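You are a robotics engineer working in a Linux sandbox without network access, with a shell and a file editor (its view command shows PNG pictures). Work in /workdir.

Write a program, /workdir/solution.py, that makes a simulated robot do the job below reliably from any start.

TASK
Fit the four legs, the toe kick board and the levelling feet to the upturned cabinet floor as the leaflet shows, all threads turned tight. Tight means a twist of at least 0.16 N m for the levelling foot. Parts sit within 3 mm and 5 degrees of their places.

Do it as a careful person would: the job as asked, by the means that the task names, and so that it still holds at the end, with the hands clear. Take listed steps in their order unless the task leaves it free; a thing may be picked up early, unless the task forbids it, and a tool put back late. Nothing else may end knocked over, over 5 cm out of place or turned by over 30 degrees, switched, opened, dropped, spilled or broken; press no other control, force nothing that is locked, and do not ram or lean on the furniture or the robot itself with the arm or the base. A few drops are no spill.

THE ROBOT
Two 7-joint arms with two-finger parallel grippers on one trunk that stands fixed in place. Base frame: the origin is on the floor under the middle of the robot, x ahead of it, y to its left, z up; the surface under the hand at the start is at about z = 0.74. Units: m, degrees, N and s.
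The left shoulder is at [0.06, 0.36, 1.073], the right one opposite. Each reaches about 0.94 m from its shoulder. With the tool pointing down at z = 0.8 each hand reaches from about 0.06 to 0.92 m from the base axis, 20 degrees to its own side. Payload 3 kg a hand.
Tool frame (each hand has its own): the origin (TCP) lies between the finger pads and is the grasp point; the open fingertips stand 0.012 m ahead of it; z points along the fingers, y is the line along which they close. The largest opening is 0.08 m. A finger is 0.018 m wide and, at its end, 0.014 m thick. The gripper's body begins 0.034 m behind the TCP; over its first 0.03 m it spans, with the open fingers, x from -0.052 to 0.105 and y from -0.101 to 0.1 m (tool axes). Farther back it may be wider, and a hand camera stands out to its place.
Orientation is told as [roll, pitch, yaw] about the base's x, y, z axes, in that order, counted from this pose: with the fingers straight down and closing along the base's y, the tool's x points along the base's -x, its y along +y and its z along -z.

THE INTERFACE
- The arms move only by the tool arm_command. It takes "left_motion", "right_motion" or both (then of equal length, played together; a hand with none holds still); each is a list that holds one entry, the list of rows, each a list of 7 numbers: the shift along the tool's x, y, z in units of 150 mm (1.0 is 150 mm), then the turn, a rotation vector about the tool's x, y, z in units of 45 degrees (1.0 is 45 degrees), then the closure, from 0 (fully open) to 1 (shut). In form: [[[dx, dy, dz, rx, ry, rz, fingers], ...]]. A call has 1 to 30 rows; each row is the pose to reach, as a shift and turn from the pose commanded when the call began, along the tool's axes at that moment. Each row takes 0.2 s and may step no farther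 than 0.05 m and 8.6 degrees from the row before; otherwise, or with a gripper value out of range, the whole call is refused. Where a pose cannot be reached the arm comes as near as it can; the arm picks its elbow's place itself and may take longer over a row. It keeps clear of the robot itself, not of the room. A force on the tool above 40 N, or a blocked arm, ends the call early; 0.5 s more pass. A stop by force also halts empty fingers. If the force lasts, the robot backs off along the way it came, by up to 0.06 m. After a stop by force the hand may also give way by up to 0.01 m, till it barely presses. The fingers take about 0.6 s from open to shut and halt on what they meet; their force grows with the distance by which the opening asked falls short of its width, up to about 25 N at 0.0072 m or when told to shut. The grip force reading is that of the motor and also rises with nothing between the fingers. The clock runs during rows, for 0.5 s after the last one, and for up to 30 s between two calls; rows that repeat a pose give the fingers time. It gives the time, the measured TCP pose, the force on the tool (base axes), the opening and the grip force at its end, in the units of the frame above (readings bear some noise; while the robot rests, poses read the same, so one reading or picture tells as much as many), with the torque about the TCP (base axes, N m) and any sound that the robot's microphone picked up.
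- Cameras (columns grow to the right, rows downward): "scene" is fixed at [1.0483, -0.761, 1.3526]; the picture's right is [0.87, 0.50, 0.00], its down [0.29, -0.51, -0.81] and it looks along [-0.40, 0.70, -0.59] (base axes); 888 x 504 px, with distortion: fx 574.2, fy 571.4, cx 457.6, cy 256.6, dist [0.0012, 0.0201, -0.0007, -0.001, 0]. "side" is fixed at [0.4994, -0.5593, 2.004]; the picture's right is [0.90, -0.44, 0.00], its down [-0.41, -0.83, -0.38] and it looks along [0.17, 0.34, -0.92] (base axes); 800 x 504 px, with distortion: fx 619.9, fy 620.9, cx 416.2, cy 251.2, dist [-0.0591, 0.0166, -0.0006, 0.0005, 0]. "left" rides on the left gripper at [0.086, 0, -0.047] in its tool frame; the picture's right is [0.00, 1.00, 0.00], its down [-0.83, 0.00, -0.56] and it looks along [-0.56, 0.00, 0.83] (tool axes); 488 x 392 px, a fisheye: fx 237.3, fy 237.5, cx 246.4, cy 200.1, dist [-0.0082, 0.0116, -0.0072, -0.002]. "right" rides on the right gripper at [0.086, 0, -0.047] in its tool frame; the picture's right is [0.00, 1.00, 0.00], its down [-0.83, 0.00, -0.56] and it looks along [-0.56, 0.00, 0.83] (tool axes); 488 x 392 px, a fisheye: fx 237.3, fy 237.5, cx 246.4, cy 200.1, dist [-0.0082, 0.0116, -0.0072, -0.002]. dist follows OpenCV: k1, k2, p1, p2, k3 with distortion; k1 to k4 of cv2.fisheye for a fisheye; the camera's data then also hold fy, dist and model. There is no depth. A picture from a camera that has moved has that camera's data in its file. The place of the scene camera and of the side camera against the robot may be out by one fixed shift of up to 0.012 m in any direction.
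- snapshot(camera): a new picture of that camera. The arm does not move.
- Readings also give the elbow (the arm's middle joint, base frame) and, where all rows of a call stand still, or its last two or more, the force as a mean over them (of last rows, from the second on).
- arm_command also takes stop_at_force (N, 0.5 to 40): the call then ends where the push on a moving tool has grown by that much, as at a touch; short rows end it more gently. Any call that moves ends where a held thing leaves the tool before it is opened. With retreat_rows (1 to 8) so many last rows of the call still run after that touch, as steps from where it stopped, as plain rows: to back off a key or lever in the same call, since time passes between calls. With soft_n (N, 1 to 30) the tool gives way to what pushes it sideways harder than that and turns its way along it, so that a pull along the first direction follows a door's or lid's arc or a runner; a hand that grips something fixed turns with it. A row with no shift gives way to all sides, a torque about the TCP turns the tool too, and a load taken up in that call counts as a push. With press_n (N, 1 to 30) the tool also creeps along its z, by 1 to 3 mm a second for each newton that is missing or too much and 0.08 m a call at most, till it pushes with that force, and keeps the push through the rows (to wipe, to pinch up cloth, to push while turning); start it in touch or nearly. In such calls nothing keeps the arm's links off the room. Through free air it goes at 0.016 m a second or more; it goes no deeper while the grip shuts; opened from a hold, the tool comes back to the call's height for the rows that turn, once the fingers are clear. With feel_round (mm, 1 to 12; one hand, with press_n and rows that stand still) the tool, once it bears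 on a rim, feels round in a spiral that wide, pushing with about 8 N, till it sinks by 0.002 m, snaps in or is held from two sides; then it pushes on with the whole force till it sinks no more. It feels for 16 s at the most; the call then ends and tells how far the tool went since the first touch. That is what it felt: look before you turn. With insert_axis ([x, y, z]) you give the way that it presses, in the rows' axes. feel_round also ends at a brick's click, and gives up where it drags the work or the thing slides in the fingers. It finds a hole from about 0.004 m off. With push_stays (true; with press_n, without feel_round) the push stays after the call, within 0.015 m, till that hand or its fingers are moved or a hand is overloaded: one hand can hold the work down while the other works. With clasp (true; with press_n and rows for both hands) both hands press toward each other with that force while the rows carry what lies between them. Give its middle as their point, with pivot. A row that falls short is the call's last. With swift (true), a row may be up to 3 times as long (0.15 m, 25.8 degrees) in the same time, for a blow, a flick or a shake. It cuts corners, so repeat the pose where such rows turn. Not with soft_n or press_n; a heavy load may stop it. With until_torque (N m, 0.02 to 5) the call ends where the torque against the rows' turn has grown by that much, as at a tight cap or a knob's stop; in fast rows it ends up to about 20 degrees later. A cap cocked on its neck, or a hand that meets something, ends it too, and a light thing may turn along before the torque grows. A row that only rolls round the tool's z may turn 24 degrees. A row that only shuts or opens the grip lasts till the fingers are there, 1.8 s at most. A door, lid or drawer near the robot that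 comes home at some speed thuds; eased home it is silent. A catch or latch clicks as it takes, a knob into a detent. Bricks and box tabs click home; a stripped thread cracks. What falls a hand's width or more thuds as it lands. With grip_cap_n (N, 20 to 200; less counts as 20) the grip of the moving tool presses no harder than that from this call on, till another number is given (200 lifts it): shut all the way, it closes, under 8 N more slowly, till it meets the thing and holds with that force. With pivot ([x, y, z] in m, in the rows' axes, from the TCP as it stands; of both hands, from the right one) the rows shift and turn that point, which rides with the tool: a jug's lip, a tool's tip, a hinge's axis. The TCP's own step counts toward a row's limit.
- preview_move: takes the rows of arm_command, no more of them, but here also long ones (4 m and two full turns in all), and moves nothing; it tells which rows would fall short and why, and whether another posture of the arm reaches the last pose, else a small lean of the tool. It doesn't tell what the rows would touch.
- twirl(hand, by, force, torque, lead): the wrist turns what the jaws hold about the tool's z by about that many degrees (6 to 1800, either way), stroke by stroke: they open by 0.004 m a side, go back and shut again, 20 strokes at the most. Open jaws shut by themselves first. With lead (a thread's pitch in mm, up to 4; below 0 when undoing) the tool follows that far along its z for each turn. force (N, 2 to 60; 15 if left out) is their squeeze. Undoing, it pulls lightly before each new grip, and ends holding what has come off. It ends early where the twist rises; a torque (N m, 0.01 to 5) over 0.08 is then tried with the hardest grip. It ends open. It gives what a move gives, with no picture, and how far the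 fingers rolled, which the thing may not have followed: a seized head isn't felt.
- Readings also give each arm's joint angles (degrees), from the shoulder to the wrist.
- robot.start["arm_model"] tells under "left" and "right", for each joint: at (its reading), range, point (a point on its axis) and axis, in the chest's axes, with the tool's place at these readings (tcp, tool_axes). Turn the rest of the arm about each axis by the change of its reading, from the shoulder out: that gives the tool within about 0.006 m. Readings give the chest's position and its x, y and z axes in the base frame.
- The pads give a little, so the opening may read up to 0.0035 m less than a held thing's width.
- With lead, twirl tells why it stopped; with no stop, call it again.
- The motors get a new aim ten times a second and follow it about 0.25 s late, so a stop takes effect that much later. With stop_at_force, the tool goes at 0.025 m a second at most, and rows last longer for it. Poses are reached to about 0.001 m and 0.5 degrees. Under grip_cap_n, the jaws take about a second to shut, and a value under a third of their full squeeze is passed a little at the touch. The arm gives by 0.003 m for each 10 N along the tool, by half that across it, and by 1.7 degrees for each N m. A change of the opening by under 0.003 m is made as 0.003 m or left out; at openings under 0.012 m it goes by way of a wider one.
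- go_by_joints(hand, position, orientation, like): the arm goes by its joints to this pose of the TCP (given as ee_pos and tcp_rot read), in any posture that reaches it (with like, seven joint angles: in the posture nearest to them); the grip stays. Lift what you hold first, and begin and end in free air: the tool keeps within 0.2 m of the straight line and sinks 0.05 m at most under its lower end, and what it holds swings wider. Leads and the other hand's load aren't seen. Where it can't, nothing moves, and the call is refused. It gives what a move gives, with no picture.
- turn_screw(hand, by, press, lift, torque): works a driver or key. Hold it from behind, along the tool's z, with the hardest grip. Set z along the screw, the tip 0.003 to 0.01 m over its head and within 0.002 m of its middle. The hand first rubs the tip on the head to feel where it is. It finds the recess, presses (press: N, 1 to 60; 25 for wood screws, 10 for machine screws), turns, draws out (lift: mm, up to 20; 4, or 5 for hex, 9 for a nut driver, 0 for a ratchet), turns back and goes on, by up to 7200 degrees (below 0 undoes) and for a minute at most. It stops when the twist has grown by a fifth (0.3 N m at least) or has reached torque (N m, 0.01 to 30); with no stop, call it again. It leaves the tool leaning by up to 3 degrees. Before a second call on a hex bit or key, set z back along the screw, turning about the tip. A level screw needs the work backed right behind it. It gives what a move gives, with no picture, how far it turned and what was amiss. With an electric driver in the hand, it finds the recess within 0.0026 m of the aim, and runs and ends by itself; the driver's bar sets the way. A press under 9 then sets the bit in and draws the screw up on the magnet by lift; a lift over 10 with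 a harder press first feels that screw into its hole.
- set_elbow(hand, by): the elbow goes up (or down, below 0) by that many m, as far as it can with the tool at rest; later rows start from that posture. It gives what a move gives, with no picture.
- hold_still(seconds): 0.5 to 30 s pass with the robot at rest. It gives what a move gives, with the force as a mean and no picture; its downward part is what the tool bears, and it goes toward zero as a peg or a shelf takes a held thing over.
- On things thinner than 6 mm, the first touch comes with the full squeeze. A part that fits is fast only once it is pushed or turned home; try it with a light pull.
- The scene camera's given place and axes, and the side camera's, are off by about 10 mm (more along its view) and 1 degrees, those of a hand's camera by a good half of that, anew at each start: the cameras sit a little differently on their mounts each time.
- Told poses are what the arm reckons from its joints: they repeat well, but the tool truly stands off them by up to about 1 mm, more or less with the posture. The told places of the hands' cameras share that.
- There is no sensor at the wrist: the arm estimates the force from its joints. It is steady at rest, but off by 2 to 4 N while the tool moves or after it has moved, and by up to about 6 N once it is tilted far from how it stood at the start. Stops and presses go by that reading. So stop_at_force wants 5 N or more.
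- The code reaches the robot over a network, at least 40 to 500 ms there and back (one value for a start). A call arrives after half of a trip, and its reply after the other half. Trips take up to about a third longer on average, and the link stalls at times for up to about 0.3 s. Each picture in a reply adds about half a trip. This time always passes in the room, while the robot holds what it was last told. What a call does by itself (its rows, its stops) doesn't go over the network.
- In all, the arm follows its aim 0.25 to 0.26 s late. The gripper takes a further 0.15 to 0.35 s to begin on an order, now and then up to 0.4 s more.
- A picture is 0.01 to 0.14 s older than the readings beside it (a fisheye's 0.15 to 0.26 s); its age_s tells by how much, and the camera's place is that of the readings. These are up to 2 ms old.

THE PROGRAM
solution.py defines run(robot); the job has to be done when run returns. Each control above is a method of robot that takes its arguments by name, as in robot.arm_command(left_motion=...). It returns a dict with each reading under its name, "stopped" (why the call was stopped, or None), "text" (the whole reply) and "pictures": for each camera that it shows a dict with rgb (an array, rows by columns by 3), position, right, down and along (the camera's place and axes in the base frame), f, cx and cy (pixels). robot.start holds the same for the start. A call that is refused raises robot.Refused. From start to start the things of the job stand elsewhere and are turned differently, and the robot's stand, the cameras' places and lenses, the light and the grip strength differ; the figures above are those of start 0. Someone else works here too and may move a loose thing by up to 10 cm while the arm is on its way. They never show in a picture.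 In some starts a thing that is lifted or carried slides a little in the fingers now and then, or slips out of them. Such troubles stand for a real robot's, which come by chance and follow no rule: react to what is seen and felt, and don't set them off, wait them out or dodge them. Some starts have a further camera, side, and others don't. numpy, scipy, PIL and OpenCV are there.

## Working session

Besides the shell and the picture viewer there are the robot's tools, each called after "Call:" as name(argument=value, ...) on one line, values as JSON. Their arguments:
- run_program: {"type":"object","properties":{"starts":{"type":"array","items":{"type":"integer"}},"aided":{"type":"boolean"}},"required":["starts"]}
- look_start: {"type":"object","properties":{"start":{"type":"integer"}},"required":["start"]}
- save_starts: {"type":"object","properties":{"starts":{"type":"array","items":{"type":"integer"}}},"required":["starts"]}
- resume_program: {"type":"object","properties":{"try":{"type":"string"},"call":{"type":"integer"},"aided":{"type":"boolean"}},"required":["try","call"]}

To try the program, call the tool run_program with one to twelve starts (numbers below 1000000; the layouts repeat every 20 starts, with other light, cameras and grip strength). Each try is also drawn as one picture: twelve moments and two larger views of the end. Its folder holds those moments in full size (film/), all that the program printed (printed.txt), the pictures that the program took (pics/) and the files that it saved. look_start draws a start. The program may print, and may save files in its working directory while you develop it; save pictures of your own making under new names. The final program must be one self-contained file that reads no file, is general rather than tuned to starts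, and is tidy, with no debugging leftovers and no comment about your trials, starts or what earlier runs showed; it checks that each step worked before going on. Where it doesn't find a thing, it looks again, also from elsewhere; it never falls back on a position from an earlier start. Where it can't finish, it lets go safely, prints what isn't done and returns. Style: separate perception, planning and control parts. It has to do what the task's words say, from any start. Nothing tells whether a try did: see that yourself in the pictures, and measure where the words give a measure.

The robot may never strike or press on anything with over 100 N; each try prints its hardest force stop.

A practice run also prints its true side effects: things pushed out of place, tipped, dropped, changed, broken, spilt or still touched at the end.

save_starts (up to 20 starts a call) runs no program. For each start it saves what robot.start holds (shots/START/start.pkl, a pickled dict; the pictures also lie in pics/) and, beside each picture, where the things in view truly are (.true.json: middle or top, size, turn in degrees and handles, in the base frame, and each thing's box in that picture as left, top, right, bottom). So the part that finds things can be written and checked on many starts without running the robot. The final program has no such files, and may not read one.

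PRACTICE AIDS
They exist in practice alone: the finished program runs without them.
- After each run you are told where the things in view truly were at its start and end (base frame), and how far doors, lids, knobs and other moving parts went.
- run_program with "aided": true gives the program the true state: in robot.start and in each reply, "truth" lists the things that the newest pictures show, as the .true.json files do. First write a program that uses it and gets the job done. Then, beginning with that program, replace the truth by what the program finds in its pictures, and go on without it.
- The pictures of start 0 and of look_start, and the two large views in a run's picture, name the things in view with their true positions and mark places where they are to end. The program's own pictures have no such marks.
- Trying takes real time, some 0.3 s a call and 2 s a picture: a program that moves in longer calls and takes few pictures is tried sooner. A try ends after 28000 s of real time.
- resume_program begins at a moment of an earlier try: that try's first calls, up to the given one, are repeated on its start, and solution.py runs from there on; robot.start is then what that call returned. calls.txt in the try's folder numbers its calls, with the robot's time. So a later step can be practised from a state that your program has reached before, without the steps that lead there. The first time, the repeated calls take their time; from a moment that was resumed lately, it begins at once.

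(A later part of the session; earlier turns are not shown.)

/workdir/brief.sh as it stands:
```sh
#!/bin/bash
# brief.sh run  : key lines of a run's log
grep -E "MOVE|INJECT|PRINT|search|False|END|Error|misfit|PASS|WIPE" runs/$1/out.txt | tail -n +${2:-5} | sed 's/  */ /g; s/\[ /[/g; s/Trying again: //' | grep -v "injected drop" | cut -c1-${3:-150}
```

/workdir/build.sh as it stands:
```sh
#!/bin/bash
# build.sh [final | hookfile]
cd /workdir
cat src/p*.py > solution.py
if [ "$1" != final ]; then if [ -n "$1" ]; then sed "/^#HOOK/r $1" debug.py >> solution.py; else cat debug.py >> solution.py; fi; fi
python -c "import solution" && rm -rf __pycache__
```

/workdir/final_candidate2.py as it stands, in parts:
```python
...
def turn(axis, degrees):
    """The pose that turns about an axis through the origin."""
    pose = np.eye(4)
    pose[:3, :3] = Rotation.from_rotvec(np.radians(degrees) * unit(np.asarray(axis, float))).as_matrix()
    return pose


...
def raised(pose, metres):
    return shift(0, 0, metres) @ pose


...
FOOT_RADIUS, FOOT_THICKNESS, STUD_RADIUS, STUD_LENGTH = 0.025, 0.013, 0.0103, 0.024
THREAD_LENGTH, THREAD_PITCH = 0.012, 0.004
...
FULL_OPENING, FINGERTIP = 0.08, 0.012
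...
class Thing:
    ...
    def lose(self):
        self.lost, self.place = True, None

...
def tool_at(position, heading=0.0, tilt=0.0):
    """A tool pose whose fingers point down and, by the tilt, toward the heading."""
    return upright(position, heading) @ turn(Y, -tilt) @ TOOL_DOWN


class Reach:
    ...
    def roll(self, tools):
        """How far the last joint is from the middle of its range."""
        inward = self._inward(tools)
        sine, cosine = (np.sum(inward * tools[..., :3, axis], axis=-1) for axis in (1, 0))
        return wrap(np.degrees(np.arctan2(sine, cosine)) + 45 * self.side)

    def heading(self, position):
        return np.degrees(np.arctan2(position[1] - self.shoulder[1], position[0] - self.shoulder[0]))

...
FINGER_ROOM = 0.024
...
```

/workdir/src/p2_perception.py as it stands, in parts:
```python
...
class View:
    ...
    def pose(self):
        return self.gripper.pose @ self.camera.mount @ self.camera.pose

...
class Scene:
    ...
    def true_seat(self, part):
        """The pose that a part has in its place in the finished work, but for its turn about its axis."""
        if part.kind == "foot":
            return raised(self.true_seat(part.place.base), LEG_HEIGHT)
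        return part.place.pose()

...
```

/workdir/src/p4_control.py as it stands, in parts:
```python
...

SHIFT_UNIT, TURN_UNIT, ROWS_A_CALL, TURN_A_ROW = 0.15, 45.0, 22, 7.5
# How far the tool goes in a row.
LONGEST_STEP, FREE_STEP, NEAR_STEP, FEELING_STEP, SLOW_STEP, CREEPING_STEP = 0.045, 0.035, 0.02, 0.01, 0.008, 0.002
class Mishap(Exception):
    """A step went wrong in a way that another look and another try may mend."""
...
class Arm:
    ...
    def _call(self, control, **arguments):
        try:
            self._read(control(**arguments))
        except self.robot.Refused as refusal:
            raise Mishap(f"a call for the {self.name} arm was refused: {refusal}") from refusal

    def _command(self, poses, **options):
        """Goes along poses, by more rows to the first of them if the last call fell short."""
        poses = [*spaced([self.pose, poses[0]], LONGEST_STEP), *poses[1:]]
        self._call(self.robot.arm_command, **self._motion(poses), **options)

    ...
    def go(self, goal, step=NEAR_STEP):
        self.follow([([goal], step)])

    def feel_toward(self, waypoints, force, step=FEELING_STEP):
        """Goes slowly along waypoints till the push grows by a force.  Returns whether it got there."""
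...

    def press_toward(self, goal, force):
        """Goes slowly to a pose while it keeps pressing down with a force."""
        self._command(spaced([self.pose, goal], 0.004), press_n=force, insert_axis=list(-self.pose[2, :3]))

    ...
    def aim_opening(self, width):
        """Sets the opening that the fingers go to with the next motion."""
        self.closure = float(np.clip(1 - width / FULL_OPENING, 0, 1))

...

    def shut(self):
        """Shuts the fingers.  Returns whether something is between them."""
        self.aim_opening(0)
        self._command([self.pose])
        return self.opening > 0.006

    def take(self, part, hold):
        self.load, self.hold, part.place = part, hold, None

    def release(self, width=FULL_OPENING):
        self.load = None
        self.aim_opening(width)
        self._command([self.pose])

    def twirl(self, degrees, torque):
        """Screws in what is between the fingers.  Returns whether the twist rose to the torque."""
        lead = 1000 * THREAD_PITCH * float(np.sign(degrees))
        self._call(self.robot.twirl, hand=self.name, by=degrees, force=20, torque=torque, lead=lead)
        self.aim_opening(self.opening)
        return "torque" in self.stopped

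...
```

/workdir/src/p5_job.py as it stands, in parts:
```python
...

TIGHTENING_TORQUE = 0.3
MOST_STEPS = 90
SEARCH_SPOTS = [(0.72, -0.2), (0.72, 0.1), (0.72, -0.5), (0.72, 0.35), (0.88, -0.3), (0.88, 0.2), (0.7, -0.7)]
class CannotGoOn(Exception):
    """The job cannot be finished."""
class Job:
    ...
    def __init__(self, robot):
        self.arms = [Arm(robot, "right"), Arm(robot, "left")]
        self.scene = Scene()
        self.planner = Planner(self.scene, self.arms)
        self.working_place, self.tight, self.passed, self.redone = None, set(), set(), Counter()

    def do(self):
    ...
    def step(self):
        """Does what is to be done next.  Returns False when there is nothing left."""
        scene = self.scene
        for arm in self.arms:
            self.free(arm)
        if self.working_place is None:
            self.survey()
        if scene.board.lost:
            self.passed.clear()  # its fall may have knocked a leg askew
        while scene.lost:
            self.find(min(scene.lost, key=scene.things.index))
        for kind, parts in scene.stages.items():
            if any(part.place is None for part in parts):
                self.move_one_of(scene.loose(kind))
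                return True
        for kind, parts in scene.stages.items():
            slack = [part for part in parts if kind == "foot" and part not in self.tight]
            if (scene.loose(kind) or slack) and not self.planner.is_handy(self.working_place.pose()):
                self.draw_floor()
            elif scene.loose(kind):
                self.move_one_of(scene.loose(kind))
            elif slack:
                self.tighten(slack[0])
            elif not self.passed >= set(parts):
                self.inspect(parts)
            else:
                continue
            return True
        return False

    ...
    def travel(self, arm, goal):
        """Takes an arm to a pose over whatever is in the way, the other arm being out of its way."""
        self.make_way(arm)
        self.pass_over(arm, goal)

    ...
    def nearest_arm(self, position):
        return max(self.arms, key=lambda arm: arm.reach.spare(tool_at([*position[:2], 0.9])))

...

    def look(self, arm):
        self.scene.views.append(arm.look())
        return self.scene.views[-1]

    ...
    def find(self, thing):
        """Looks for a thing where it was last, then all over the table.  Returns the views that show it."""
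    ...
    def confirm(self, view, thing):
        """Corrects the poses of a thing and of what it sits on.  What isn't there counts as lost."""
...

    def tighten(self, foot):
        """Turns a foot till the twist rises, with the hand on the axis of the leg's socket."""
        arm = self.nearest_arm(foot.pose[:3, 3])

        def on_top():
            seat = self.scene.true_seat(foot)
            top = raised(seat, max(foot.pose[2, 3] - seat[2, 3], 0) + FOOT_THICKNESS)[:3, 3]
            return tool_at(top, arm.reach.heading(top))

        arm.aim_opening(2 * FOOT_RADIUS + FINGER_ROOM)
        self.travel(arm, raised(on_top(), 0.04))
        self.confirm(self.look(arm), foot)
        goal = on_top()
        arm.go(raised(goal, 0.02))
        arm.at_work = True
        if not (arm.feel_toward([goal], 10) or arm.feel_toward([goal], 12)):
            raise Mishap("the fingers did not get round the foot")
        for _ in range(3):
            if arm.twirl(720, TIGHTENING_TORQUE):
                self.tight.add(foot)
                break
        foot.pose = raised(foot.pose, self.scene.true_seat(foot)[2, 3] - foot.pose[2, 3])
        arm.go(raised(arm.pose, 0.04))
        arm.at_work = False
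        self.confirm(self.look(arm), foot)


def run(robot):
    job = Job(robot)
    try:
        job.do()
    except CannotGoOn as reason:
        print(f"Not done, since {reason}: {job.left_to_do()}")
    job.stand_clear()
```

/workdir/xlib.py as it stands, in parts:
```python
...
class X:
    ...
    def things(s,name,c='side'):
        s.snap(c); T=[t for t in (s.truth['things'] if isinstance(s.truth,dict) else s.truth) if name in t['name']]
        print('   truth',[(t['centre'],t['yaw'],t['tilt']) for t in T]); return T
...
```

```bash
cd /workdir; cp -r src src_bak6; cp final_candidate2.py solution.py; cat src/p3_planning.py
```

```text
# =============================================================================================
# Planning
# =============================================================================================

WRIST_BACK, WRIST_OFFSET, WRIST_RADIUS, ARM_LENGTH = 0.207, 0.088, 0.1, 0.719
MOST_TILT, MOST_ROLL, LEAST_SPARE, HOVER = 66, 148, 0.004, 0.055
LANE = 0.7  # how far ahead a part is both well in from the table's edge and well within reach
HAND_POINTS = surface_points(HAND_SOLIDS, 0.06)
FINGER_POINTS = surface_points(finger_solids(0.05), 0.06)


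def tool_at(position, heading=0.0, tilt=0.0):
    """A tool pose whose fingers point down and, by the tilt, toward the heading."""
    return upright(position, heading) @ turn(Y, -tilt) @ TOOL_DOWN


class Reach:
    """Where an arm can take its tool.  The methods take one pose or many."""

    def __init__(self, shoulder):
        self.shoulder, self.side = shoulder, np.sign(shoulder[1])
        self.rest = tool_at(shoulder + (0.44, 0.09 * self.side, -0.02))

    def _inward(self, tools):
        """The direction across the tool in which the wrist stands off toward the shoulder."""
        along, back = tools[..., :3, 2], self.shoulder - tools[..., :3, 3]
        return unit(back - along * np.sum(back * along, axis=-1, keepdims=True))

    def wrist(self, tools):
        return tools[..., :3, 3] - WRIST_BACK * tools[..., :3, 2] + WRIST_OFFSET * self._inward(tools)

    def spare(self, tools):
        """By how much the arm could stretch farther."""
        return ARM_LENGTH - np.linalg.norm(self.wrist(tools) - self.shoulder, axis=-1)

    def roll(self, tools):
        """How far the last joint is from the middle of its range."""
        inward = self._inward(tools)
        sine, cosine = (np.sum(inward * tools[..., :3, axis], axis=-1) for axis in (1, 0))
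        return wrap(np.degrees(np.arctan2(sine, cosine)) + 45 * self.side)

    def heading(self, position):
        return np.degrees(np.arctan2(position[1] - self.shoulder[1], position[0] - self.shoulder[0]))

    def strain(self, tools):
        """How awkward tool poses are; inf where they are out of reach or meet the table."""
        tilt, spare, roll = angle_between(tools[..., :3, 2], -Z), self.spare(tools), self.roll(tools)
        lowest = [(tools[..., 2, :3] @ points.T).min(axis=-1) + tools[..., 2, 3] - TABLE_Z
                  for points in (FINGER_POINTS, HAND_POINTS)]
        possible = ((tilt < MOST_TILT) & (spare > LEAST_SPARE) & (np.abs(roll) < MOST_ROLL)
                    & (lowest[0] > 0.001) & (lowest[1] > 0.005)
                    & (self.wrist(tools)[..., 2] > TABLE_Z + WRIST_RADIUS))
        cost = ((tilt / 25) ** 2 + ((roll - 45 * self.side) / 200) ** 2
                + np.maximum(np.abs(roll) - 130, 0) / 12 + np.maximum(0.018 - spare, 0) / 0.02)
        return np.where(possible, cost, np.inf)

    def between(self, start, goal, count=40):
        """Poses on the straight way between two, turning the way round that the last joint allows."""
        poses = []
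        for share in np.linspace(0, 1, count):
            along = unit((1 - share) * start[:3, 2] + share * goal[:3, 2])
            pose = shift((1 - share) * start[:3, 3] + share * goal[:3, 3])
            across = unit(np.cross(along, -X))
            pose[:3, :3] = np.column_stack([np.cross(across, along), across, along])
            roll = (1 - share) * self.roll(start) + share * self.roll(goal)
            poses.append(pose @ turn(Z, self.roll(pose) - roll))
        return np.array(poses)

    def vantages(self, centre):
        """Tool poses from which the camera sees a spot on the table from several sides."""
        poses = []
        for turned, tilt, height in ((80, 0, 0.93), (0, 0, 0.99), (0, 28, 0.95), (-95, 0, 0.93)):
            facing = upright([*centre[:2], height], self.heading(centre) + turned * self.side)
            pose = facing @ tool_at((-0.05 - 0.004 * tilt, 0, 0), 0, tilt)
            while self.spare(pose) < 0.02:
                pose[:2, 3] += 0.01 * unit(self.shoulder - pose[:3, 3])[:2]
            poses.append(pose)
        return poses


# ---- Keeping clear of things

class Obstacles:
    """Points on the surfaces of some things."""

    def __init__(self, things):
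        self.points = np.vstack([np.zeros((0, 3))] + [transform(thing.pose, SURFACES[thing.kind])
                                                      for thing in things])

    def gap(self, solids, pose, most=0.1):
        """The distance to some solids at a pose, up to a limit."""
        low = np.min([solid.centre - solid.half for solid in solids], axis=0) - most
        high = np.max([solid.centre + solid.half for solid in solids], axis=0) + most
        points = transform(invert(pose), self.points)
        points = points[np.all((points > low) & (points < high), axis=1)]
        return min(signed_distance(solid, points).min(initial=most) for solid in solids)

    def admit(self, reach, tool, opening, margin=0.0007):
        """Whether the fingers, the hand and the wrist have room."""
        wide = margin + 0.005
        return (self.gap(finger_solids(opening), tool, margin) >= margin and self.gap(HAND_SOLIDS, tool, wide) >= wide
                and np.linalg.norm(self.points - reach.wrist(tool), axis=1).min(initial=1) > WRIST_RADIUS + margin)

    def admit_from_above(self, reach, tool, opening):
        """Whether they have room all the way down to a pose."""
        return all(self.admit(reach, raised(tool, rise), opening) for rise in np.linspace(0, HOVER, 5))


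def clear_over(base, tool):
    """A tool pose, raised as far as it takes for the fingertips not to catch on a thing as they shut."""
    return raised(tool, max(0.003 - gap_to([base], transform(tool, FINGER_POINTS)), 0))


def route(reach, start, goal, opening, obstacles, load=None):
    """Waypoints from above a start to above a goal, no higher than it takes to pass over everything.

    A load that could roll away is kept low all along, and well in from the table's edge.
    """
    def passable(tool):
        if not obstacles.admit(reach, tool, opening, 0.012):
            return False
        if load is None:
            return True
        hanging = raised(tool @ invert(start) @ load.pose, -0.015)
        return (obstacles.gap(load.solids, hanging, 0.012) >= 0.012
                and transform(hanging, SURFACES[load.kind])[:, 2].min() > TABLE_Z + 0.012)

    crossing, lowest = reach.between(start, goal), min(start[2, 3], goal[2, 3])
    rolls = load is not None and load.solids[0].round
    if rolls:
        bent, from_ends = crossing.copy(), np.abs(crossing[:, 1, 3:] - crossing[[0, -1], 1, 3]).min(axis=1)
        bent[:, 0, 3] += np.minimum(from_ends / 0.05, 1) * (LANE - bent[:, 0, 3])
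        if reach.spare(bent).min() > LEAST_SPARE:
            crossing = bent
    for height in np.arange(lowest, 1.05, 0.01):
        crossing[:, 2, 3] = np.maximum(crossing[:, 2, 3], height)
        if all(map(passable, crossing[::2])):
            break
    if rolls:
        for tool in crossing:
            while tool[2, 3] > lowest and passable(raised(tool, -0.01)) and reach.strain(raised(tool, -0.03)) < np.inf:
                tool[2, 3] -= 0.01
        crossing[:, 2, 3] = maximum_filter1d(crossing[:, 2, 3], 5)
    return list(crossing)


# ---- Grasps, as tool poses in the frame of the part

# The approach is where the fingers shut; the hold is where the tool then is against the part.
Grasp = namedtuple("Grasp", "approach hold opening cost")
TILTS = [*range(-40, 41, 5), *range(-140, -45, 10), *range(50, 141, 10)]
FINGER_ROOM = 0.024


def round_grasps(point, width, backs, cost=0.0, headings=range(0, 360, 15), tilts=TILTS):
    """Grasps across a round body from all sides; backs tells what it costs to stay back by so much."""
    return [Grasp(pose, pose, min(width + FINGER_ROOM, FULL_OPENING), cost + extra)
            for heading in headings for tilt in tilts for tool in [tool_at(point, heading, tilt)]
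            for back, extra in backs.items() for pose in [tool @ shift(0, 0, -back)]]


def plate_grasps():
    """Grasps on the board's long edges.  Taken askew, the plate turns flat to the pads as they shut."""
    grasps = []
    for over, x, heading, tilt, askew in itertools.product((0, 180), (0, -0.025, 0.025, -0.05, 0.05), (0, 180),
                                                           (0, -15, -30), range(-54, 55, 9)):
        hold = turn(Y, over) @ tool_at((x, 0, BOARD_HEIGHT / 2 - 0.022 - 0.00015 * tilt), heading, tilt)
        approach = hold @ shift(0, 0, -0.004 * bool(askew)) @ turn(X, askew)
        grasps.append(Grasp(approach, hold, 0.04 + abs(askew) * 0.0007, abs(x) * 40 + abs(askew) / 9))
    return grasps


GRASPS = {
    "leg": [grasp for below, cost in ((0.025, 0), (0.012, 0.7), (0.04, 0.7)) for grasp in round_grasps(
        (0, 0, LEG_HEIGHT - below), 2 * LEG_RADIUS, {0: 0, 0.003: 0.2, 0.006: 0.5, 0.01: 1.5}, cost)],
    "foot": (round_grasps((0, 0, FOOT_THICKNESS / 2), 2 * FOOT_RADIUS, {0: 0, 0.007: 0.1, 0.0095: 0.3, 0.012: 1})
             + round_grasps((0, 0, -0.017), 2 * STUD_RADIUS, {0: 0}, 1, tilts=range(-150, 151, 5))),
    "board": plate_grasps(),
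}
BODY_POINTS = {"leg": [(0, 0, 0.036), (0, 0, 0.018), (0, 0, 0.055)], "foot": [(0, 0, 0.002)],
               "board": [(x, -RING_OFFSET, np.mean(RING_Z)) for x in (-0.105, 0.105)]}
# A grasp on a ring is good enough for turning the board over on the table.
TABLE_GRASPS = {**GRASPS, "board": GRASPS["board"] + [
    grasp for ring in BODY_POINTS["board"]
    for grasp in round_grasps(ring, 2 * RING_RADIUS, {0: 0, 0.004: 0.5}, 4, (-90, 90), range(-140, 141, 5))]}


def rough_grasps(part):
    """Grasps from above, however a part lies: good only for getting it out of a corner."""
    return [Grasp(pose, pose, FULL_OPENING, grasp.cost)
            for point in transform(part.pose, BODY_POINTS[part.kind])
            for grasp in round_grasps(point, 0, {0: 0, 0.004: 0.3, 0.008: 1}, tilts=range(-30, 31, 15))
            for pose in [invert(part.pose) @ grasp.approach]
            if part.kind == "foot" or abs(pose[2, 1]) < 0.65]


def floor_grasps(scene):
    """Grasps by which to draw the floor along: on each socket, or on the topmost part in it."""
    grasps = []
    for x, y in SOCKETS:
        point, width = (x, y, 0.02), SOCKET_WIDTH
        for part in scene.riders(scene.floor):
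            seat = transform(invert(scene.floor.pose), part.pose[:3, 3])
            if part.kind != "board" and np.hypot(seat[0] - x, seat[1] - y) < 0.02:
                rise, radius = (LEG_HEIGHT - 0.03, LEG_RADIUS) if part.kind == "leg" else (FOOT_THICKNESS, FOOT_RADIUS)
                point, width = seat + rise * Z, 2 * radius
        grasps += round_grasps(point, width, {0: 0}, 20 * point[2] + 2 * y, QUARTER_TURNS, (0, -15, 15))
    return grasps


# ---- Choosing what goes where

class Move(namedtuple("Move", "cost arm part grasp place yaw")):
    """A part taken by a grasp and put in a place.  Start and end are the tool's poses."""

    @property
    def start(self):
        return self.part.pose @ self.grasp.approach

    @property
    def end(self):
        return self.place.pose(self.yaw) @ self.grasp.hold


Drag = namedtuple("Drag", "arm part start end")
CRADLE_OPENING, HANDY_DISTANCE = 0.016, 0.68
TWISTS = (0, 5, -5, 10, -10)  # degrees by which a spigot that jams is tried

# How a part may be laid on the table: by how much it is tipped over when it is let go, how high
# above the table that is, and by how much it is tipped over when it has settled.
RESTS = {"leg": [(90, 0, 90)], "foot": [(56, 0, 56), (76, 0.008, 56), (80, 0.02, 56)],
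         "board": [(30, 0, 36), (5, 0, 36), (-90, 0, -90), (-145, 0, -90)]}
SPINS = {"leg": range(0, 360, 15), "foot": range(0, 360, 15), "board": (0,)}


def on_table(kind, pose):
    """The pose in which a part touches the table, straight over or under another pose."""
    return raised(pose, TABLE_Z - transform(pose, SURFACES[kind])[:, 2].min())


class Planner:
    """Chooses arms, grasps and places from what is believed about the scene."""

    def __init__(self, scene, arms):
        self.scene, self.arms = scene, arms
        self.failed_tools, self.openings = [], {}

    def _distrust(self, tools):
        """What it costs to try again tool poses like those that did not work; twice is enough."""
        failures = sum((np.linalg.norm(tools[..., :3, 3] - failed[:3, 3], axis=-1) < 0.015)
                       & (np.sum(tools[..., :3, :3] * failed[:3, :3], axis=(-2, -1)) > 2.88)
                       for failed in self.failed_tools)
        return np.where(failures < 2, 3.0 * failures, np.inf)

    def _within_reach(self, part, pose, places, arms, grasps):
        """The moves of a part from a pose (None: it is in the hand) to the places, the easiest first."""
        approaches, holds, _, costs = (np.array(column) for column in zip(*grasps))
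        picks = dict.fromkeys(arms, costs)
        if pose is not None:
            tools = pose @ approaches
            picks = {arm: costs + arm.reach.strain(tools) + self._distrust(tools) for arm in arms}
        targets = [(arm, place, yaw) for arm in arms for place in places for yaw in place.yaws]
        table = np.full((len(targets), len(grasps)), np.inf)
        for row, (arm, place, yaw) in zip(table, targets):
            usable = np.isfinite(picks[arm])
            tools = place.pose(yaw) @ holds[usable]
            row[usable] = picks[arm][usable] + arm.reach.strain(tools) + self._distrust(tools)
        possible = np.flatnonzero(np.isfinite(table))
        for index in possible[np.argsort(table.flat[possible])]:
            arm, place, yaw = targets[index // len(grasps)]
            yield Move(table.flat[index], arm, part, grasps[index % len(grasps)], place, yaw)

    def _opening(self, arm, tool, widest, obstacles):
        """How far the fingers can be open on their way down to a pose; None if there is no room."""
        key = arm, tool.tobytes()
        if key not in self.openings:
            self.openings[key] = next((opening for opening in (widest, widest - FINGER_ROOM / 2)
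                                       if obstacles.admit_from_above(arm.reach, tool, opening)), None)
        return self.openings[key]

    def moves(self, part, places, pose=None, grasps=None):
        """The moves of a part to the places for which there is also room, the easiest first.

        They begin where the part is, be that in a hand, or else at a given pose.
        """
        holders = [arm for arm in self.arms if arm.load is part and pose is None]
        if holders:
            grasps = [Grasp(arm.hold, arm.hold, min(arm.opening + FINGER_ROOM, FULL_OPENING), 0) for arm in holders]
        pose = part.pose if pose is None else pose
        riders = self.scene.riders(part)
        others = self.scene.known(part, *riders)
        before, after = Obstacles(others + riders + [part.at(pose)]), Obstacles(others)
        trials = 0
        for move in self._within_reach(part, None if holders else pose, places, holders or self.arms,
                                       grasps or GRASPS[part.kind]):
            arm, grasp = move.arm, move.grasp
            opening = grasp.opening if holders else self._opening(arm, pose @ grasp.approach, grasp.opening, before)
            if opening:
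                if after.admit_from_above(arm.reach, move.end, grasp.opening):
                    yield move._replace(grasp=grasp._replace(opening=opening))
                trials += 1
                if trials > 600:
                    return

    def next_moves(self, parts):
        """Moves that bring one of the parts to a place in the work or nearer to that, the best first.

        Parts that lie about come first.  Parts and places are paired so that no part is left with a
        place that no arm can take it to.
        """
        def least_cost(part, place):
            moves = self._within_reach(part, part.pose, [place], self.arms, GRASPS[part.kind])
            return next((move.cost for move in moves), 100)

        self.openings.clear()
        parts = sorted(parts, key=lambda part: (part.place is not None, part.pose[0, 3]))
        places = self.scene.open_goals(parts[0].kind)
        rows, columns = linear_sum_assignment([[least_cost(part, place) for place in places] for part in parts])
        paired = {parts[row]: [places[column]] for row, column in zip(rows, columns)}
        group = [part for part in parts if part.place is None] or parts
        for part in group:
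            yield from itertools.islice(self.moves(part, paired.get(part, places)), 4)
        for part in group:
            yield from itertools.islice(self.moves(part, places), 4)
        for part in group:
            yield from self.detours(part, places)
        for part in group:
            if all(arm.load is not part for arm in self.arms):
                yield from self.drags(part)
                yield from self.clearings(part)

    def detours(self, part, goals):
        """Moves that put a part in a stand or on the table so that it can be taken better from there."""
        stands = self.scene.free(self.scene.stands[part.kind])
        if part.place is None:
            yield from itertools.islice(self.moves(part, stands), 4)
        rests = [(Place(None, raised(on_table(part.kind, spot @ turn(X, tipped)), height), SPINS[part.kind]),
                  on_table(part.kind, spot @ turn(X, settled)))
                 for tipped, height, settled in RESTS[part.kind] for spot in self.free_spots(part, turn(X, settled))]
        for further in range(1 + (part.kind == "board")):
            yield from self.layings(part, None, rests, goals + stands, further)
        grasps = rough_grasps(part)
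        for place in self.places_aside(part):
            yield from itertools.islice(self.moves(part, [place], grasps=grasps), 2)

    def layings(self, part, pose, rests, places, further):
        """Moves onto the table from which a part gets to one of the places by so many further layings.

        Each rest is a place in which to let go and the pose in which the part then settles.
        """
        for release, settled in rests:
            moves = list(itertools.islice(self.moves(part, [release], pose, TABLE_GRASPS[part.kind]), 2))
            if moves and any(self.layings(part, settled, rests[::3], places, further - 1) if further
                             else self.moves(part, places, settled)):
                yield from moves

    def clearings(self, part):
        """Moves that take the nearest other parts out of the work again, to make room around a part."""
        for other in sorted(self.scene.removable(), key=lambda other: distance(other.pose, part.pose)):
            if distance(other.pose, part.pose) < 0.3:
                yield from itertools.islice(self.moves(other, self.scene.free(self.scene.stands[other.kind])), 4)

    def free_spots(self, part, attitude):
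        """Level poses on which a part, tipped as given, would lie clear of all else; the handiest first."""
        room, points, spots = self.scene.room_for(part), table_points(0.02).reshape(-1, 3), []
        for heading in range(0, 360, 30):
            footprint = transform(turn(Z, heading) @ attitude, SURFACES[part.kind][::5])
            least = value_under(room, points[:, None] + footprint).min(axis=1)
            merit = np.where(least > 0.025, 4 * np.minimum(least, 0.07), -np.inf)
            merit -= np.abs(points[:, 0] - HANDY_DISTANCE) + np.linalg.norm(points - part.pose[:3, 3], axis=1) / 2
            for _ in range(4):
                best = merit.argmax()
                if np.isfinite(merit[best]):
                    spots.append((merit[best], upright(points[best], heading)))
                merit[np.linalg.norm(points - points[best], axis=1) < 0.1] = -np.inf
        return [spot for _, spot in sorted(spots, key=lambda spot: -spot[0])]

    def places_aside(self, part):
        """Places on the table for a part that stays tipped as it is."""
        attitude = shift(-part.pose[:3, 3]) @ part.pose
        return [Place(None, on_table(part.kind, spot @ attitude)) for spot in self.free_spots(part, attitude)]

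    def drags(self, part):
        """Ways to draw a part into the open with the fingertips pressed on top of it, the best first."""
        surface = transform(part.pose, surface_points(part.solids[:1], 0.004))
        top = surface[surface[:, 2] > surface[:, 2].max() - 0.002].mean(axis=0)
        obstacles, walls = Obstacles(self.scene.known(part)), Obstacles(self.scene.known(part))
        walls.points = walls.points[walls.points[:, 2] > surface[:, 2].min() + 0.004]
        ways = {}
        for direction, length in itertools.product(range(0, 360, 30), (0.05, 0.03)):
            way = length * turn(Z, direction)[:3, 0]
            gaps = [walls.gap(part.solids, shift(share * way) @ part.pose) for share in (0, 0.25, 0.5, 1)]
            if min(gaps) > min(gaps[0], 0) - 0.001 and self.scene.is_over_table(surface + way):
                ways[gaps[-1] - abs(top[0] + way[0] - HANDY_DISTANCE) / 2] = way
        for merit in sorted(ways, reverse=True):
            options = []
            for arm, heading, tilt in itertools.product(self.arms, range(0, 360, 15), (0, 20, -20, -35, -50)):
                start = tool_at(top + FINGERTIP * Z, heading, tilt)
                tools = np.array([shift(share * ways[merit]) @ start for share in (0, 0.5, 1)])
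                cost = arm.reach.strain(tools).max() + self._distrust(start) + abs(start[:3, 1] @ part.pose[:3, 2])
                if cost < np.inf and all(obstacles.admit_from_above(arm.reach, tool, CRADLE_OPENING) for tool in tools):
                    options.append((cost, Drag(arm, part, start, tools[-1])))
            yield from (drag for _, drag in sorted(options, key=lambda option: option[0])[:2])

    def twists(self, move):
        """The turns in which to try a part in its place, as far as the hand has room for them."""
        obstacles = Obstacles(self.scene.known(move.part))
        gaps = {twist: obstacles.gap(HAND_SOLIDS, move.place.pose(move.yaw + twist) @ move.grasp.hold, 0.018)
                for twist in (TWISTS if move.part.kind == "leg" else (0,))}
        return [twist for twist, gap in gaps.items() if gap > gaps[0] - 0.003]

    def socket_spare(self, floor_pose):
        """By how much the arms could stretch farther when working straight down at the farthest socket."""
        tools = np.array([tool_at(transform(floor_pose, (x, y, LEG_HEIGHT + 0.05))) for x, y in SOCKETS])
        return np.max([arm.reach.spare(tools) for arm in self.arms], axis=0).min()

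    def is_handy(self, working_pose):
        """Whether the floor lies near enough to its working place."""
        pose = self.scene.floor.pose
        return (self.socket_spare(pose) > 0.025 and distance(pose, working_pose) < 0.025
                and abs(wrap(yaw_of(pose) - yaw_of(working_pose))) < 7)

    def working_place(self):
        """The nearest place for the floor, square to the robot, with all sockets in reach and room around it."""
        floor, obstacles = self.scene.floor, Obstacles(self.scene.known(self.scene.floor))
        steps = sorted(itertools.product(np.arange(-0.25, 0.25, 0.005), repeat=2), key=lambda step: np.hypot(*step))
        for room in (0.075, 0.05, 0.02):
            for step in steps:
                pose = upright(floor.pose[:3, 3] + (*step, 0), -90)
                if self.socket_spare(pose) > 0.05 and obstacles.gap(floor.solids[:1], pose) > room:
                    return Place(None, pose)
        return None
```

```bash
cd /workdir && python - <<'EOF'
import re
p='src/p4_control.py'; s=open(p).read()
s=s.replace('''SHIFT_UNIT, TURN_UNIT, ROWS_A_CALL, TURN_A_ROW = 0.15, 45.0, 22, 7.5
''','''SHIFT_UNIT, TURN_UNIT, ROWS_A_CALL, TURN_A_ROW, ROLL_A_ROW = 0.15, 45.0, 22, 7.5, 20
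LIGHT_GRIP, FULL_GRIP = 20, 200
''')
old=s[s.index('    def shut(self):'):s.index('    def take(self')]
s=s.replace(old,'''    def shut(self, **options):
        """Shuts the fingers.  Returns whether something is between them."""
        self.aim_opening(0)
        self._command([self.pose], **options)
        return self.opening > 0.006

''')
s=s.replace('''        self.aim_opening(width)
        self._command([self.pose])
''','''        self.aim_opening(width)
        self._command([self.pose], grip_cap_n=FULL_GRIP)
''')
old=s[s.index('    def twirl(self'):s.index('    def look(self')]
s=s.replace(old,'''    def roll(self, degrees, step=ROLL_A_ROW, **options):
        """Turns the tool about its own axis; above 0 is the way that screws in."""
        angles = np.linspace(0, degrees, int(np.ceil(abs(degrees) / step)) + 1)[1:]
        rows = [[0, 0, 0, 0, 0, float(angle) / TURN_UNIT, self.closure] for angle in angles]
        self._call(self.robot.arm_command, **{self.name + "_motion": [rows]}, **options)
        if self.stopped and "torque" not in self.stopped:
            raise Mishap(f"the {self.name} arm was stopped: {self.stopped}")

    def meets_twist(self, torque):
        """Grips lightly, turns slowly and lets go.  Returns whether the twist rose by a torque."""
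        width = self.opening
        if not self.shut(grip_cap_n=LIGHT_GRIP):
            raise Mishap("there was nothing between the fingers to turn")
        self.roll(60, step=3, until_torque=torque)
        met = bool(self.stopped)
        self.release(width)
        return met

''')
s=s.replace('''    def press_toward(self, goal, force):
''','''    def press(self, force):
        """Creeps along the fingers till they press with a force."""
        self._command([self.pose] * 4, press_n=force)

    def press_toward(self, goal, force):
''')
open(p,'w').write(s)

p='src/p5_job.py'; s=open(p).read()
s=s.replace('''TIGHTENING_TORQUE = 0.3
''','''TIGHTENING_TORQUE, HOLD_DOWN_FORCE, STROKE, MOST_STROKES, TIP_OPENING = 0.3, 12, 240, 8, 0.036
''')
s=s.replace('''        self.working_place, self.tight, self.passed, self.redone = None, set(), set(), Counter()
''','''        self.working_place, self.redone = None, Counter()
        self.screwed, self.tight, self.passed = set(), set(), set()
''')
s=s.replace('''            self.find(min(scene.lost, key=scene.things.index))
''','''            self.find(min(scene.lost, key=scene.things.index))
        if any(foot.place is None for foot in self.screwed):
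            raise CannotGoOn("a leg has fallen out with its foot screwed in")
''')
old=s[s.index('    def tighten(self'):s.index('\n\ndef run(robot)')]
s=s.replace(old,'''    def tighten(self, foot):
        """Screws a foot in stroke by stroke and, once it sinks no more, feels whether it is tight."""
        arm = self.nearest_arm(foot.pose[:3, 3])
        self.look_down_at(arm, foot)
        self.travel(arm, self.wound_back(arm, foot, 0.03))
        arm.at_work = True
        for _ in range(MOST_STROKES):
            if self.stroke(arm, foot) > 0.7 * THREAD_PITCH * STROKE / 360:
                self.screwed.add(foot)
            elif self.is_tight(arm, foot):
                self.tight.add(foot)
                break
        arm.go(raised(arm.pose, 0.03))
        arm.at_work = False
        self.look_down_at(arm, foot)

    def over_foot(self, foot, height):
        """The point on the axis of a foot's socket at a height over the foot."""
        return np.append(self.scene.true_seat(foot)[:2, 3], foot.pose[2, 3] + FOOT_THICKNESS + height)

    def wound_back(self, arm, foot, height):
        """The tool pose over a foot from which the wrist has a whole stroke ahead of it."""
        tool = tool_at(self.over_foot(foot, height))
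        return tool @ turn(Z, arm.reach.roll(tool) - STROKE / 2)

    def look_down_at(self, arm, foot):
        position = self.over_foot(foot, 0.04)
        arm.aim_opening(2 * FOOT_RADIUS + FINGER_ROOM)
        self.travel(arm, tool_at(position, arm.reach.heading(position)))
        self.confirm(self.look(arm), foot)

    def stroke(self, arm, foot):
        """Turns a foot with the fingertips pressed on top, which keeps the loose leg down in its socket.

        Returns how far the foot sank.
        """
        def height_by_touch():
            return arm.pose[2, 3] - FINGERTIP - FOOT_THICKNESS

        arm.aim_opening(TIP_OPENING)
        arm.go(self.wound_back(arm, foot, FINGERTIP + 0.008))
        arm.press(HOLD_DOWN_FORCE)
        before = height_by_touch()
        if abs(before - foot.pose[2, 3]) > 0.006:
            foot.lose()
            raise Mishap("the fingertips did not come down on the foot")
        arm.roll(STROKE, press_n=HOLD_DOWN_FORCE)
        foot.pose = raised(foot.pose, height_by_touch() - foot.pose[2, 3])
        arm.go(raised(arm.pose, 0.014))
        arm.roll(-STROKE)
        return before - foot.pose[2, 3]

    def is_tight(self, arm, foot):
        """Takes a foot by its rim and turns it till the twist rises.  Returns whether it did."""
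        arm.aim_opening(2 * FOOT_RADIUS + FINGER_ROOM)
        arm.go(self.wound_back(arm, foot, FINGERTIP + 0.008))
        if not any(arm.feel_toward([self.wound_back(arm, foot, 0)], force) for force in (10, 12)):
            raise Mishap("the fingers did not get round the foot")
        met = arm.meets_twist(TIGHTENING_TORQUE)
        arm.go(self.wound_back(arm, foot, FINGERTIP + 0.008))
        return met
''')
open(p,'w').write(s)
EOF
grep -n "def true_seat" -A14 src/p2_perception.py; grep -n "def is_missing" -A25 src/p2_perception.py; grep -n "def refit(" -A32 src/p2_perception.py; grep -n "def note_place" -A22 src/p2_perception.py;  grep -n "def misfit" -A12 src/p2_perception.py
```

```text
568:    def true_seat(self, part):
569-        """The pose that a part has in its place in the finished work, but for its turn about its axis."""
570-        if part.kind == "foot":
571-            return raised(self.true_seat(part.place.base), LEG_HEIGHT)
572-        return part.place.pose()
573-
574-    def misfit(self, part):
575-        """How far a part sits off its place, as a share of what is allowed.
576-
577-        Sockets and rings leave hardly any play sideways: what goes wrong shows as height or tilt.
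578-        """
579-        off = part.pose[:3, 3] - self.true_seat(part)[:3, 3]
580-        return max(np.hypot(off[0], off[1]) / 0.006, off[2] / 0.0025, tilt_of(part.pose) / 5)
581-
582-    def refit(self, views, thing, least=SEEN):
597:    def is_missing(self, view, thing):
598-        """Whether a thing should show in a view and neither it nor a part on it does.  Corrects what shows."""
599-        if self.refit([view], thing) or len(visible_edges(view, thing, self.known(thing)).points) < FEW_EDGES:
600-            return False
601-        return not any(self.refit([view], rider, CLEARLY_SEEN) for rider in self.riders(thing))
602-
603-    def refit_held(self, view, part):
604-        """Finds how a part lies in the fingers, where it may have slid.  Returns whether it showed."""
605-        tool, known = view.gripper.pose, self.known(part)
606-
607-        def attempt(pose, freedom=1.0, windows=CLOSE_WINDOWS):
608-            trial = part.at(pose)
609-            twists = play_in_fingers(tool)
610-            if part.kind == "leg":
611-                twists.append(swing(pose[:3, 2], pose[:3, 3], 4))
612-            return fit([view], known, trial, freedom * np.array(twists), windows), trial.pose
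613-
614-        unmoved = attempt(part.pose, 0.05, CLOSE_WINDOWS[-2:])
615-        results = [(unmoved[0] + 0.15, unmoved[1]), attempt(part.pose)]
616-        if max(quality for quality, _ in results) < CLEARLY_SEEN:
617-            results += [attempt(shift(0, 0, -slid) @ tool @ turn(Y, tipped) @ invert(tool) @ part.pose)
618-                        for slid in np.arange(0, 0.04, 0.004) for tipped in (0, -10, 10)]
619-        quality, pose = max(results, key=lambda result: result[0])
620-        if quality >= SEEN:
621-            part.pose = pose
622-        return quality >= SEEN
582:    def refit(self, views, thing, least=SEEN):
583-        """Corrects the pose of a thing that is about as believed.  Returns whether it showed."""
584-        believed = standing(thing.kind, thing.pose) if thing.kind in STANDING_HEIGHT else thing.pose
585-
586-        def attempt(windows):
587-            trial = thing.at(believed, thing.place)
588-            return fit(views, self.known(thing), trial, leeway(trial), windows), trial.pose
589-
590-        quality, pose = attempt(WINDOWS)
591-        if quality < CLEARLY_SEEN:  # wide windows may have caught the edges of something else
592-            quality, pose = max((quality, pose), attempt(WINDOWS[-2:]), key=lambda result: result[0])
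593-        if quality >= least:
594-            self.move(thing, pose)
595-        return quality >= least
596-
597-    def is_missing(self, view, thing):
598-        """Whether a thing should show in a view and neither it nor a part on it does.  Corrects what shows."""
599-        if self.refit([view], thing) or len(visible_edges(view, thing, self.known(thing)).points) < FEW_EDGES:
600-            return False
601-        return not any(self.refit([view], rider, CLEARLY_SEEN) for rider in self.riders(thing))
602-
603-    def refit_held(self, view, part):
604-        """Finds how a part lies in the fingers, where it may have slid.  Returns whether it showed."""
605-        tool, known = view.gripper.pose, self.known(part)
606-
607-        def attempt(pose, freedom=1.0, windows=CLOSE_WINDOWS):
608-            trial = part.at(pose)
609-            twists = play_in_fingers(tool)
610-            if part.kind == "leg":
611-                twists.append(swing(pose[:3, 2], pose[:3, 3], 4))
612-            return fit([view], known, trial, freedom * np.array(twists), windows), trial.pose
613-
614-        unmoved = attempt(part.pose, 0.05, CLOSE_WINDOWS[-2:])
677:    def note_place(self, part):
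678-        """Notes which place a part sits in, if any."""
679-        for place in self.free_places(part.kind):
680-            for yaw in place.yaws:
681-                seat = place.pose(yaw)
682-                askew = (np.linalg.norm(rotation_between(seat, part.pose)) if part.kind == "board"
683-                         else angle_between(seat[:3, 2], part.pose[:3, 2]))
684-                off = transform(invert(seat), part.pose[:3, 3])
685-                sunk = THREAD_LENGTH if place.base.kind == "leg" else 0
686-                if np.hypot(off[0], off[1]) < 0.004 and -sunk - 0.004 < off[2] < 0.004 and askew < 6:
687-                    part.pose, part.place = raised(seat, np.clip(off[2], -sunk, 0)), place
688-                    return
689-
690-    def bareness(self, views):
691-        """For each cell of the table, how much some views speak for (above 0) or against a bare top."""
692-        values = np.array([Evidence(view, self.known(), "table").at(table_points(CELL)) for view in views])
693-        return (values + np.minimum(values, 0)).sum(axis=0)
694-
695-    def table_area(self):
696-        """Which cells of the grid belong to the table top, as far as it has been seen."""
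697-        bare = cv2.erode(np.uint8(self.bareness(self.views) > 0.9), np.ones((5, 5)))
698-        if bare.any():
699-            self.area = cv2.fillConvexPoly(self.area, cv2.convexHull(cv2.findNonZero(bare | self.area)), 1)
574:    def misfit(self, part):
575-        """How far a part sits off its place, as a share of what is allowed.
576-
577-        Sockets and rings leave hardly any play sideways: what goes wrong shows as height or tilt.
578-        """
579-        off = part.pose[:3, 3] - self.true_seat(part)[:3, 3]
580-        return max(np.hypot(off[0], off[1]) / 0.006, off[2] / 0.0025, tilt_of(part.pose) / 5)
581-
582-    def refit(self, views, thing, least=SEEN):
583-        """Corrects the pose of a thing that is about as believed.  Returns whether it showed."""
584-        believed = standing(thing.kind, thing.pose) if thing.kind in STANDING_HEIGHT else thing.pose
585-
586-        def attempt(windows):
```

```bash
cd /workdir && ./build.sh && cat runs/038_start135/printed.txt; grep -c . runs/038_start135/calls.txt; ls runs/038_start135/pics | grep png | tr '\n' ' ' | tail -c 900; cat mont.py | head -30
```

```text
Trying again: the floor is not where it was
Trying again: the foot would not go in
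Trying another way: there is no way to put the part down as it is held
Trying another way: there is no way to put the part down as it is held
Not done, since a foot is not to be found: 4 x foot
478
ng 303_right.png 311_right.png 323_left.png 335_left.png 337_left.png 339_left.png 341_left.png 345_left.png 351_left.png 359_left.png 361_left.png 363_left.png 365_left.png 368_left.png 375_left.png 382_left.png 384_left.png 386_left.png 388_left.png 392_left.png 398_left.png 401_left.png 403_left.png 409_left.png 412_left.png 418_left.png 420_left.png 426_left.png 428_left.png 434_left.png 436_left.png 445_right.png 447_right.png 449_right.png 451_right.png 454_right.png 456_right.png 459_right.png 461_right.png 464_right.png 466_right.png 468_right.png 470_right.png 473_right.png 476_right.png 478_right.png 480_right.png 483_right.png 485_right.png 487_right.png 489_right.png 492_right.png 495_right.png 497_right.png 499_right.png 502_left.png 504_left.png 506_left.png 508_left.png 511_left.png 514_left.png 516_left.png 518_left.png 521_left.png 523_left.png 525_left.png 527_left.png import sys,glob,cv2,numpy as np
def montage(files,out,cols=3,scale=1.0):
    ims=[cv2.imread(f) if isinstance(f,str) else f for f in files]
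    ims=[cv2.resize(i,None,fx=scale,fy=scale,interpolation=cv2.INTER_CUBIC if scale>1 else cv2.INTER_AREA) for i in ims]
    h=max(i.shape[0] for i in ims);w=max(i.shape[1] for i in ims)
    rows=(len(ims)+cols-1)//cols; W=np.zeros((rows*h,cols*w,3),np.uint8)
    for k,i in enumerate(ims):
        W[k//cols*h:k//cols*h+i.shape[0],k%cols*w:k%cols*w+i.shape[1]]=i
        if isinstance(files[k],str): cv2.putText(W,files[k].split('/')[-1][:-4],(k%cols*w+3,k//cols*h+14),0,0.5,(0,255,255),1)
    cv2.imwrite(out,W)
if __name__=='__main__':
    montage(sys.argv[4:],sys.argv[1],int(sys.argv[2]),float(sys.argv[3]))
```

Call:
run_program(starts=[135], aided=true)

```text
start 135: the program ran to its end; ended at 1096 s after 519 calls; force stops 0; side effects: none; picture: runs/055_start135/film.png
truly, at the start (base frame, m): cabinet floor middle [0.767, -0.201, 0.76], turned -114.0 degrees; cabinet leg middle [0.655, 0.135, 0.798], turned -90.0 degrees; cabinet leg middle [0.725, 0.135, 0.798], turned -90.0 degrees; cabinet leg middle [0.795, 0.135, 0.798], turned -90.0 degrees; cabinet leg middle [0.865, 0.135, 0.798], turned -90.0 degrees; toe kick board middle [0.76, -0.472, 0.794], turned -180.0 degrees; levelling foot middle [0.655, 0.065, 0.765], turned -90.0 degrees; levelling foot middle [0.725, 0.065, 0.765], turned -90.0 degrees; levelling foot middle [0.795, 0.065, 0.765], turned -90.0 degrees; levelling foot middle [0.865, 0.065, 0.765], turned -90.0 degrees
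truly, at the end (base frame, m): cabinet floor middle [0.709, -0.215, 0.76], turned -97.0 degrees; cabinet leg middle [0.772, -0.328, 0.808], turned -97.0 degrees; cabinet leg middle [0.796, -0.119, 0.808], turned -98.0 degrees; cabinet leg middle [0.647, -0.102, 0.808], turned -98.0 degrees; cabinet leg middle [0.623, -0.311, 0.808], turned -98.0 degrees; toe kick board middle [0.796, -0.225, 0.804], turned -96.0 degrees; levelling foot middle [0.796, -0.119, 0.848], turned -99.0 degrees; levelling foot middle [0.772, -0.328, 0.848], turned 4.0 degrees; levelling foot middle [0.647, -0.102, 0.848], turned -128.0 degrees; levelling foot middle [0.623, -0.311, 0.848], turned -99.0 degrees
Trying again: the floor is not where it was
Trying again: the leg left the fingers
Trying again: the foot left the fingers
```

```bash
cd /workdir; ./brief.sh 055_start135 9 170; awk '/TIGHTEN/{n++} n==1' runs/055_start135/out.txt | sed 's/  */ /g' | cut -c1-190 | head -40
```

```text
 146.1 v17 refit floor False q0.37/2 [697.9 -207.1 760.2] err[-14.1 9.9 0.2] y-90.8/-99 t0.2/0
 146.1 PRINT the floor is not where it was
 162.1 v21 search floor True q0.98/10 [712.3 -216.9 760.6] err[0.3 0.1 0.6] y-98.4/-99 t0.1/0 
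 162.1 MOVE call 56 floor right cost 0.26 [622.7 -309.8 778.6] tilt 0 roll -59 -> [621. -310.5 778.7] tilt 0 roll -50 table
 185.1 MOVE call 66 leg right cost 0.01 [654.2 135.8 817.9] tilt 0 roll -55 -> [771.2 -328. 828.9] tilt 0 roll -24 floor
 220.6 MOVE call 87 leg right cost 0.83 [726.1 135.6 818.2] tilt 10 roll -52 -> [794.9 -119.9 829.2] tilt 10 roll -39 floor
 259.6 MOVE call 110 leg left cost 0.00 [796.2 135.1 818.6] tilt 0 roll 32 -> [646.5 -103.5 828.4] tilt 0 roll 47 floor
 292.3 MOVE call 131 leg left cost 2.82 [864.9 135.2 820.6] tilt 25 roll 8 -> [621.3 -310.1 830.8] tilt 25 roll 43 floor
 309.8 PRINT the leg left the fingers
 335.1 v47 search leg True q-1.00/0 [790.5 -2.2 785.5] err[0.5 0.8 0.5] y-84.6/-92 t0.7/0 
 335.1 MOVE call 151 leg right cost 0.40 [790.4 -2.4 805.5] tilt 11 roll -19 -> [623.4 -311.5 828.6] tilt 10 roll -8 floor
 397.0 misfit 0.32 [-1.1 -1.4 0.2]
 397.0 misfit 0.09 [0.4 -0.4 -0.5]
 397.0 misfit 0.27 [0.8 0.3 -0.4]
 397.0 misfit 0.08 [-0.3 -0.1 -0.1]
 397.0 MOVE call 182 board right cost 0.14 [759.9 -499.7 818.3] tilt 0 roll -33 -> [823. -227.6 828.6] tilt 0 roll 29 floor
 465.0 misfit 0.08 [0.5 0.2 -0. ]
 465.0 MOVE call 221 foot right cost 0.30 [654.7 64.6 785.6] tilt 1 roll -50 -> [795.2 -119.3 881.2] tilt 0 roll -39 leg
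 497.7 MOVE call 242 foot right cost 0.37 [725.3 64.4 785. ] tilt 5 roll -32 -> [772.7 -328.1 881.4] tilt 4 roll -39 leg
 516.1 PRINT the foot left the fingers
 536.0 v81 search foot True q0.93/25 [695. -193. 775.3] err[1. 1. 0.3] y-26.0/-113 t56.2/56 
 536.0 MOVE call 265 foot right cost 0.02 [692.8 -198.7 779.4] tilt 0 roll -74 -> [679.4 -641.6 761.4] tilt 0 roll -36 table
 569.6 MOVE LAY [679.4 -641.6 761.4] tilt 56
 602.3 v86 refit rack False q0.00/2 [759.6 101.1 769.9] y0.2 t0.0
 602.3 v86 search foot True q0.91/27 [683.4 -629.7 756.7] err[0.4 0.3 -0.3] y-6.5/-122 t52.6/56 
 602.3 MOVE call 287 foot right cost 2.26 [680.9 -638.7 763.9] tilt 28 roll -107 -> [770.8 -326.2 871.9] tilt 24 roll -20 leg
 652.2 MOVE call 311 foot left cost 0.38 [794.3 66.4 784.9] tilt 4 roll 52 -> [643.5 -103.1 880.9] tilt 6 roll 32 leg
 684.3 MOVE call 331 foot left cost 4.59 [860.7 65.7 783.7] tilt 30 roll -128 -> [618.1 -309.9 880. ] tilt 30 roll -99 leg
 710.5 v101 refit leg False q0.00/2 [622. -312.3 808.1] err[0. -1.3 0.1] y-96.4/-96 t0.4/0
 712.6 v102 refit leg False q0.00/2 [621.6 -312.3 808.2] err[-0.4 -1.3 0.2] y-96.4/-96 t0.4/0
1090.2 misfit 0.22 [-0.7 -0. -0.6]
1090.2 misfit 0.08 [0.5 -0. -0.7]
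1090.2 misfit 0.1 [-0.4 -0. -0.7]
1090.2 misfit 0.12 [-0. -0.1 -1. ]
1095.6 END cpu 95
 721.7 TIGHTEN
 734.7 v105 refit floor True q0.98/1 [ 709.8 -215.8 760.1] err[ 0.8 -0.8 0.1] y-96.4/-97 t0.0/0
 734.7 v105 refit foot True q0.93/1 [ 795.4 -119.8 859.8] err[ 0.4 -0.8 -0.2] y-6.8/-97 t1.2/0
 745.2 360 arm_command {'press_n': 12} [0.7964, -0.1194, 0.8903] F [-2.8, -1.0, 10.9] w 0.0363 []
 748.7 361 arm_command {'press_n': 12} [0.7962, -0.12, 0.8876] F [-3.7, -1.5, 11.4] w 0.0367 []
 756.3 365 arm_command {'press_n': 12} [0.7965, -0.1193, 0.8877] F [-2.9, -1.9, 11.5] w 0.0363 []
 759.9 366 arm_command {'press_n': 12} [0.7965, -0.1195, 0.8849] F [-2.2, -2.1, 11.9] w 0.0367 []
 767.5 370 arm_command {'press_n': 12} [0.7961, -0.1191, 0.885] F [-2.2, -1.6, 11.9] w 0.0363 []
 771.0 371 arm_command {'press_n': 12} [0.7961, -0.1199, 0.8823] F [-3.9, -2.8, 12.6] w 0.0367 []
 778.8 375 arm_command {'press_n': 12} [0.7971, -0.1199, 0.8824] F [-3.1, -2.2, 12.7] w 0.0363 []
 782.5 376 arm_command {'press_n': 12} [0.7966, -0.1192, 0.8798] F [-5.1, -0.2, 11.9] w 0.0367 []
 790.2 380 arm_command {'press_n': 12} [0.7966, -0.1195, 0.8796] F [-2.9, -2.7, 10.7] w 0.0363 []
 793.8 381 arm_command {'press_n': 12} [0.7983, -0.1207, 0.8791] F [1.5, -3.6, 12.7] w 0.0363 []
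 801.5 385 arm_command {'stop_at_force': 10} [0.7961, -0.1196, 0.8672] F [-1.8, -0.4, -0.2] w 0.0745 []
 804.2 386 arm_command {'grip_cap_n': 20} [0.796, -0.1198, 0.8673] F [-1.8, -0.6, -0.2] w 0.048 []
 805.4 387 arm_command {'until_torque': 0.3} [0.7961, -0.1198, 0.8673] F [-0.7, -0.2, -0.8] w 0.048 ['stopped in row 3 (right hand): the torque grew by the amount asked; the commanded pose i
 806.8 388 arm_command {'grip_cap_n': 200} [0.7961, -0.1198, 0.8673] F [-0.6, -0.2, -0.9] w 0.0741 []
 817.0 v106 refit floor True q0.98/1 [ 710.1 -215.7 760.5] err[ 1.1 -0.7 0.5] y-96.4/-97 t0.0/0
 817.0 v106 refit foot True q0.93/1 [ 794.8 -120. 848.7] err[-0.2 -0. 0.7] y-6.8/-99 t2.0/0
```

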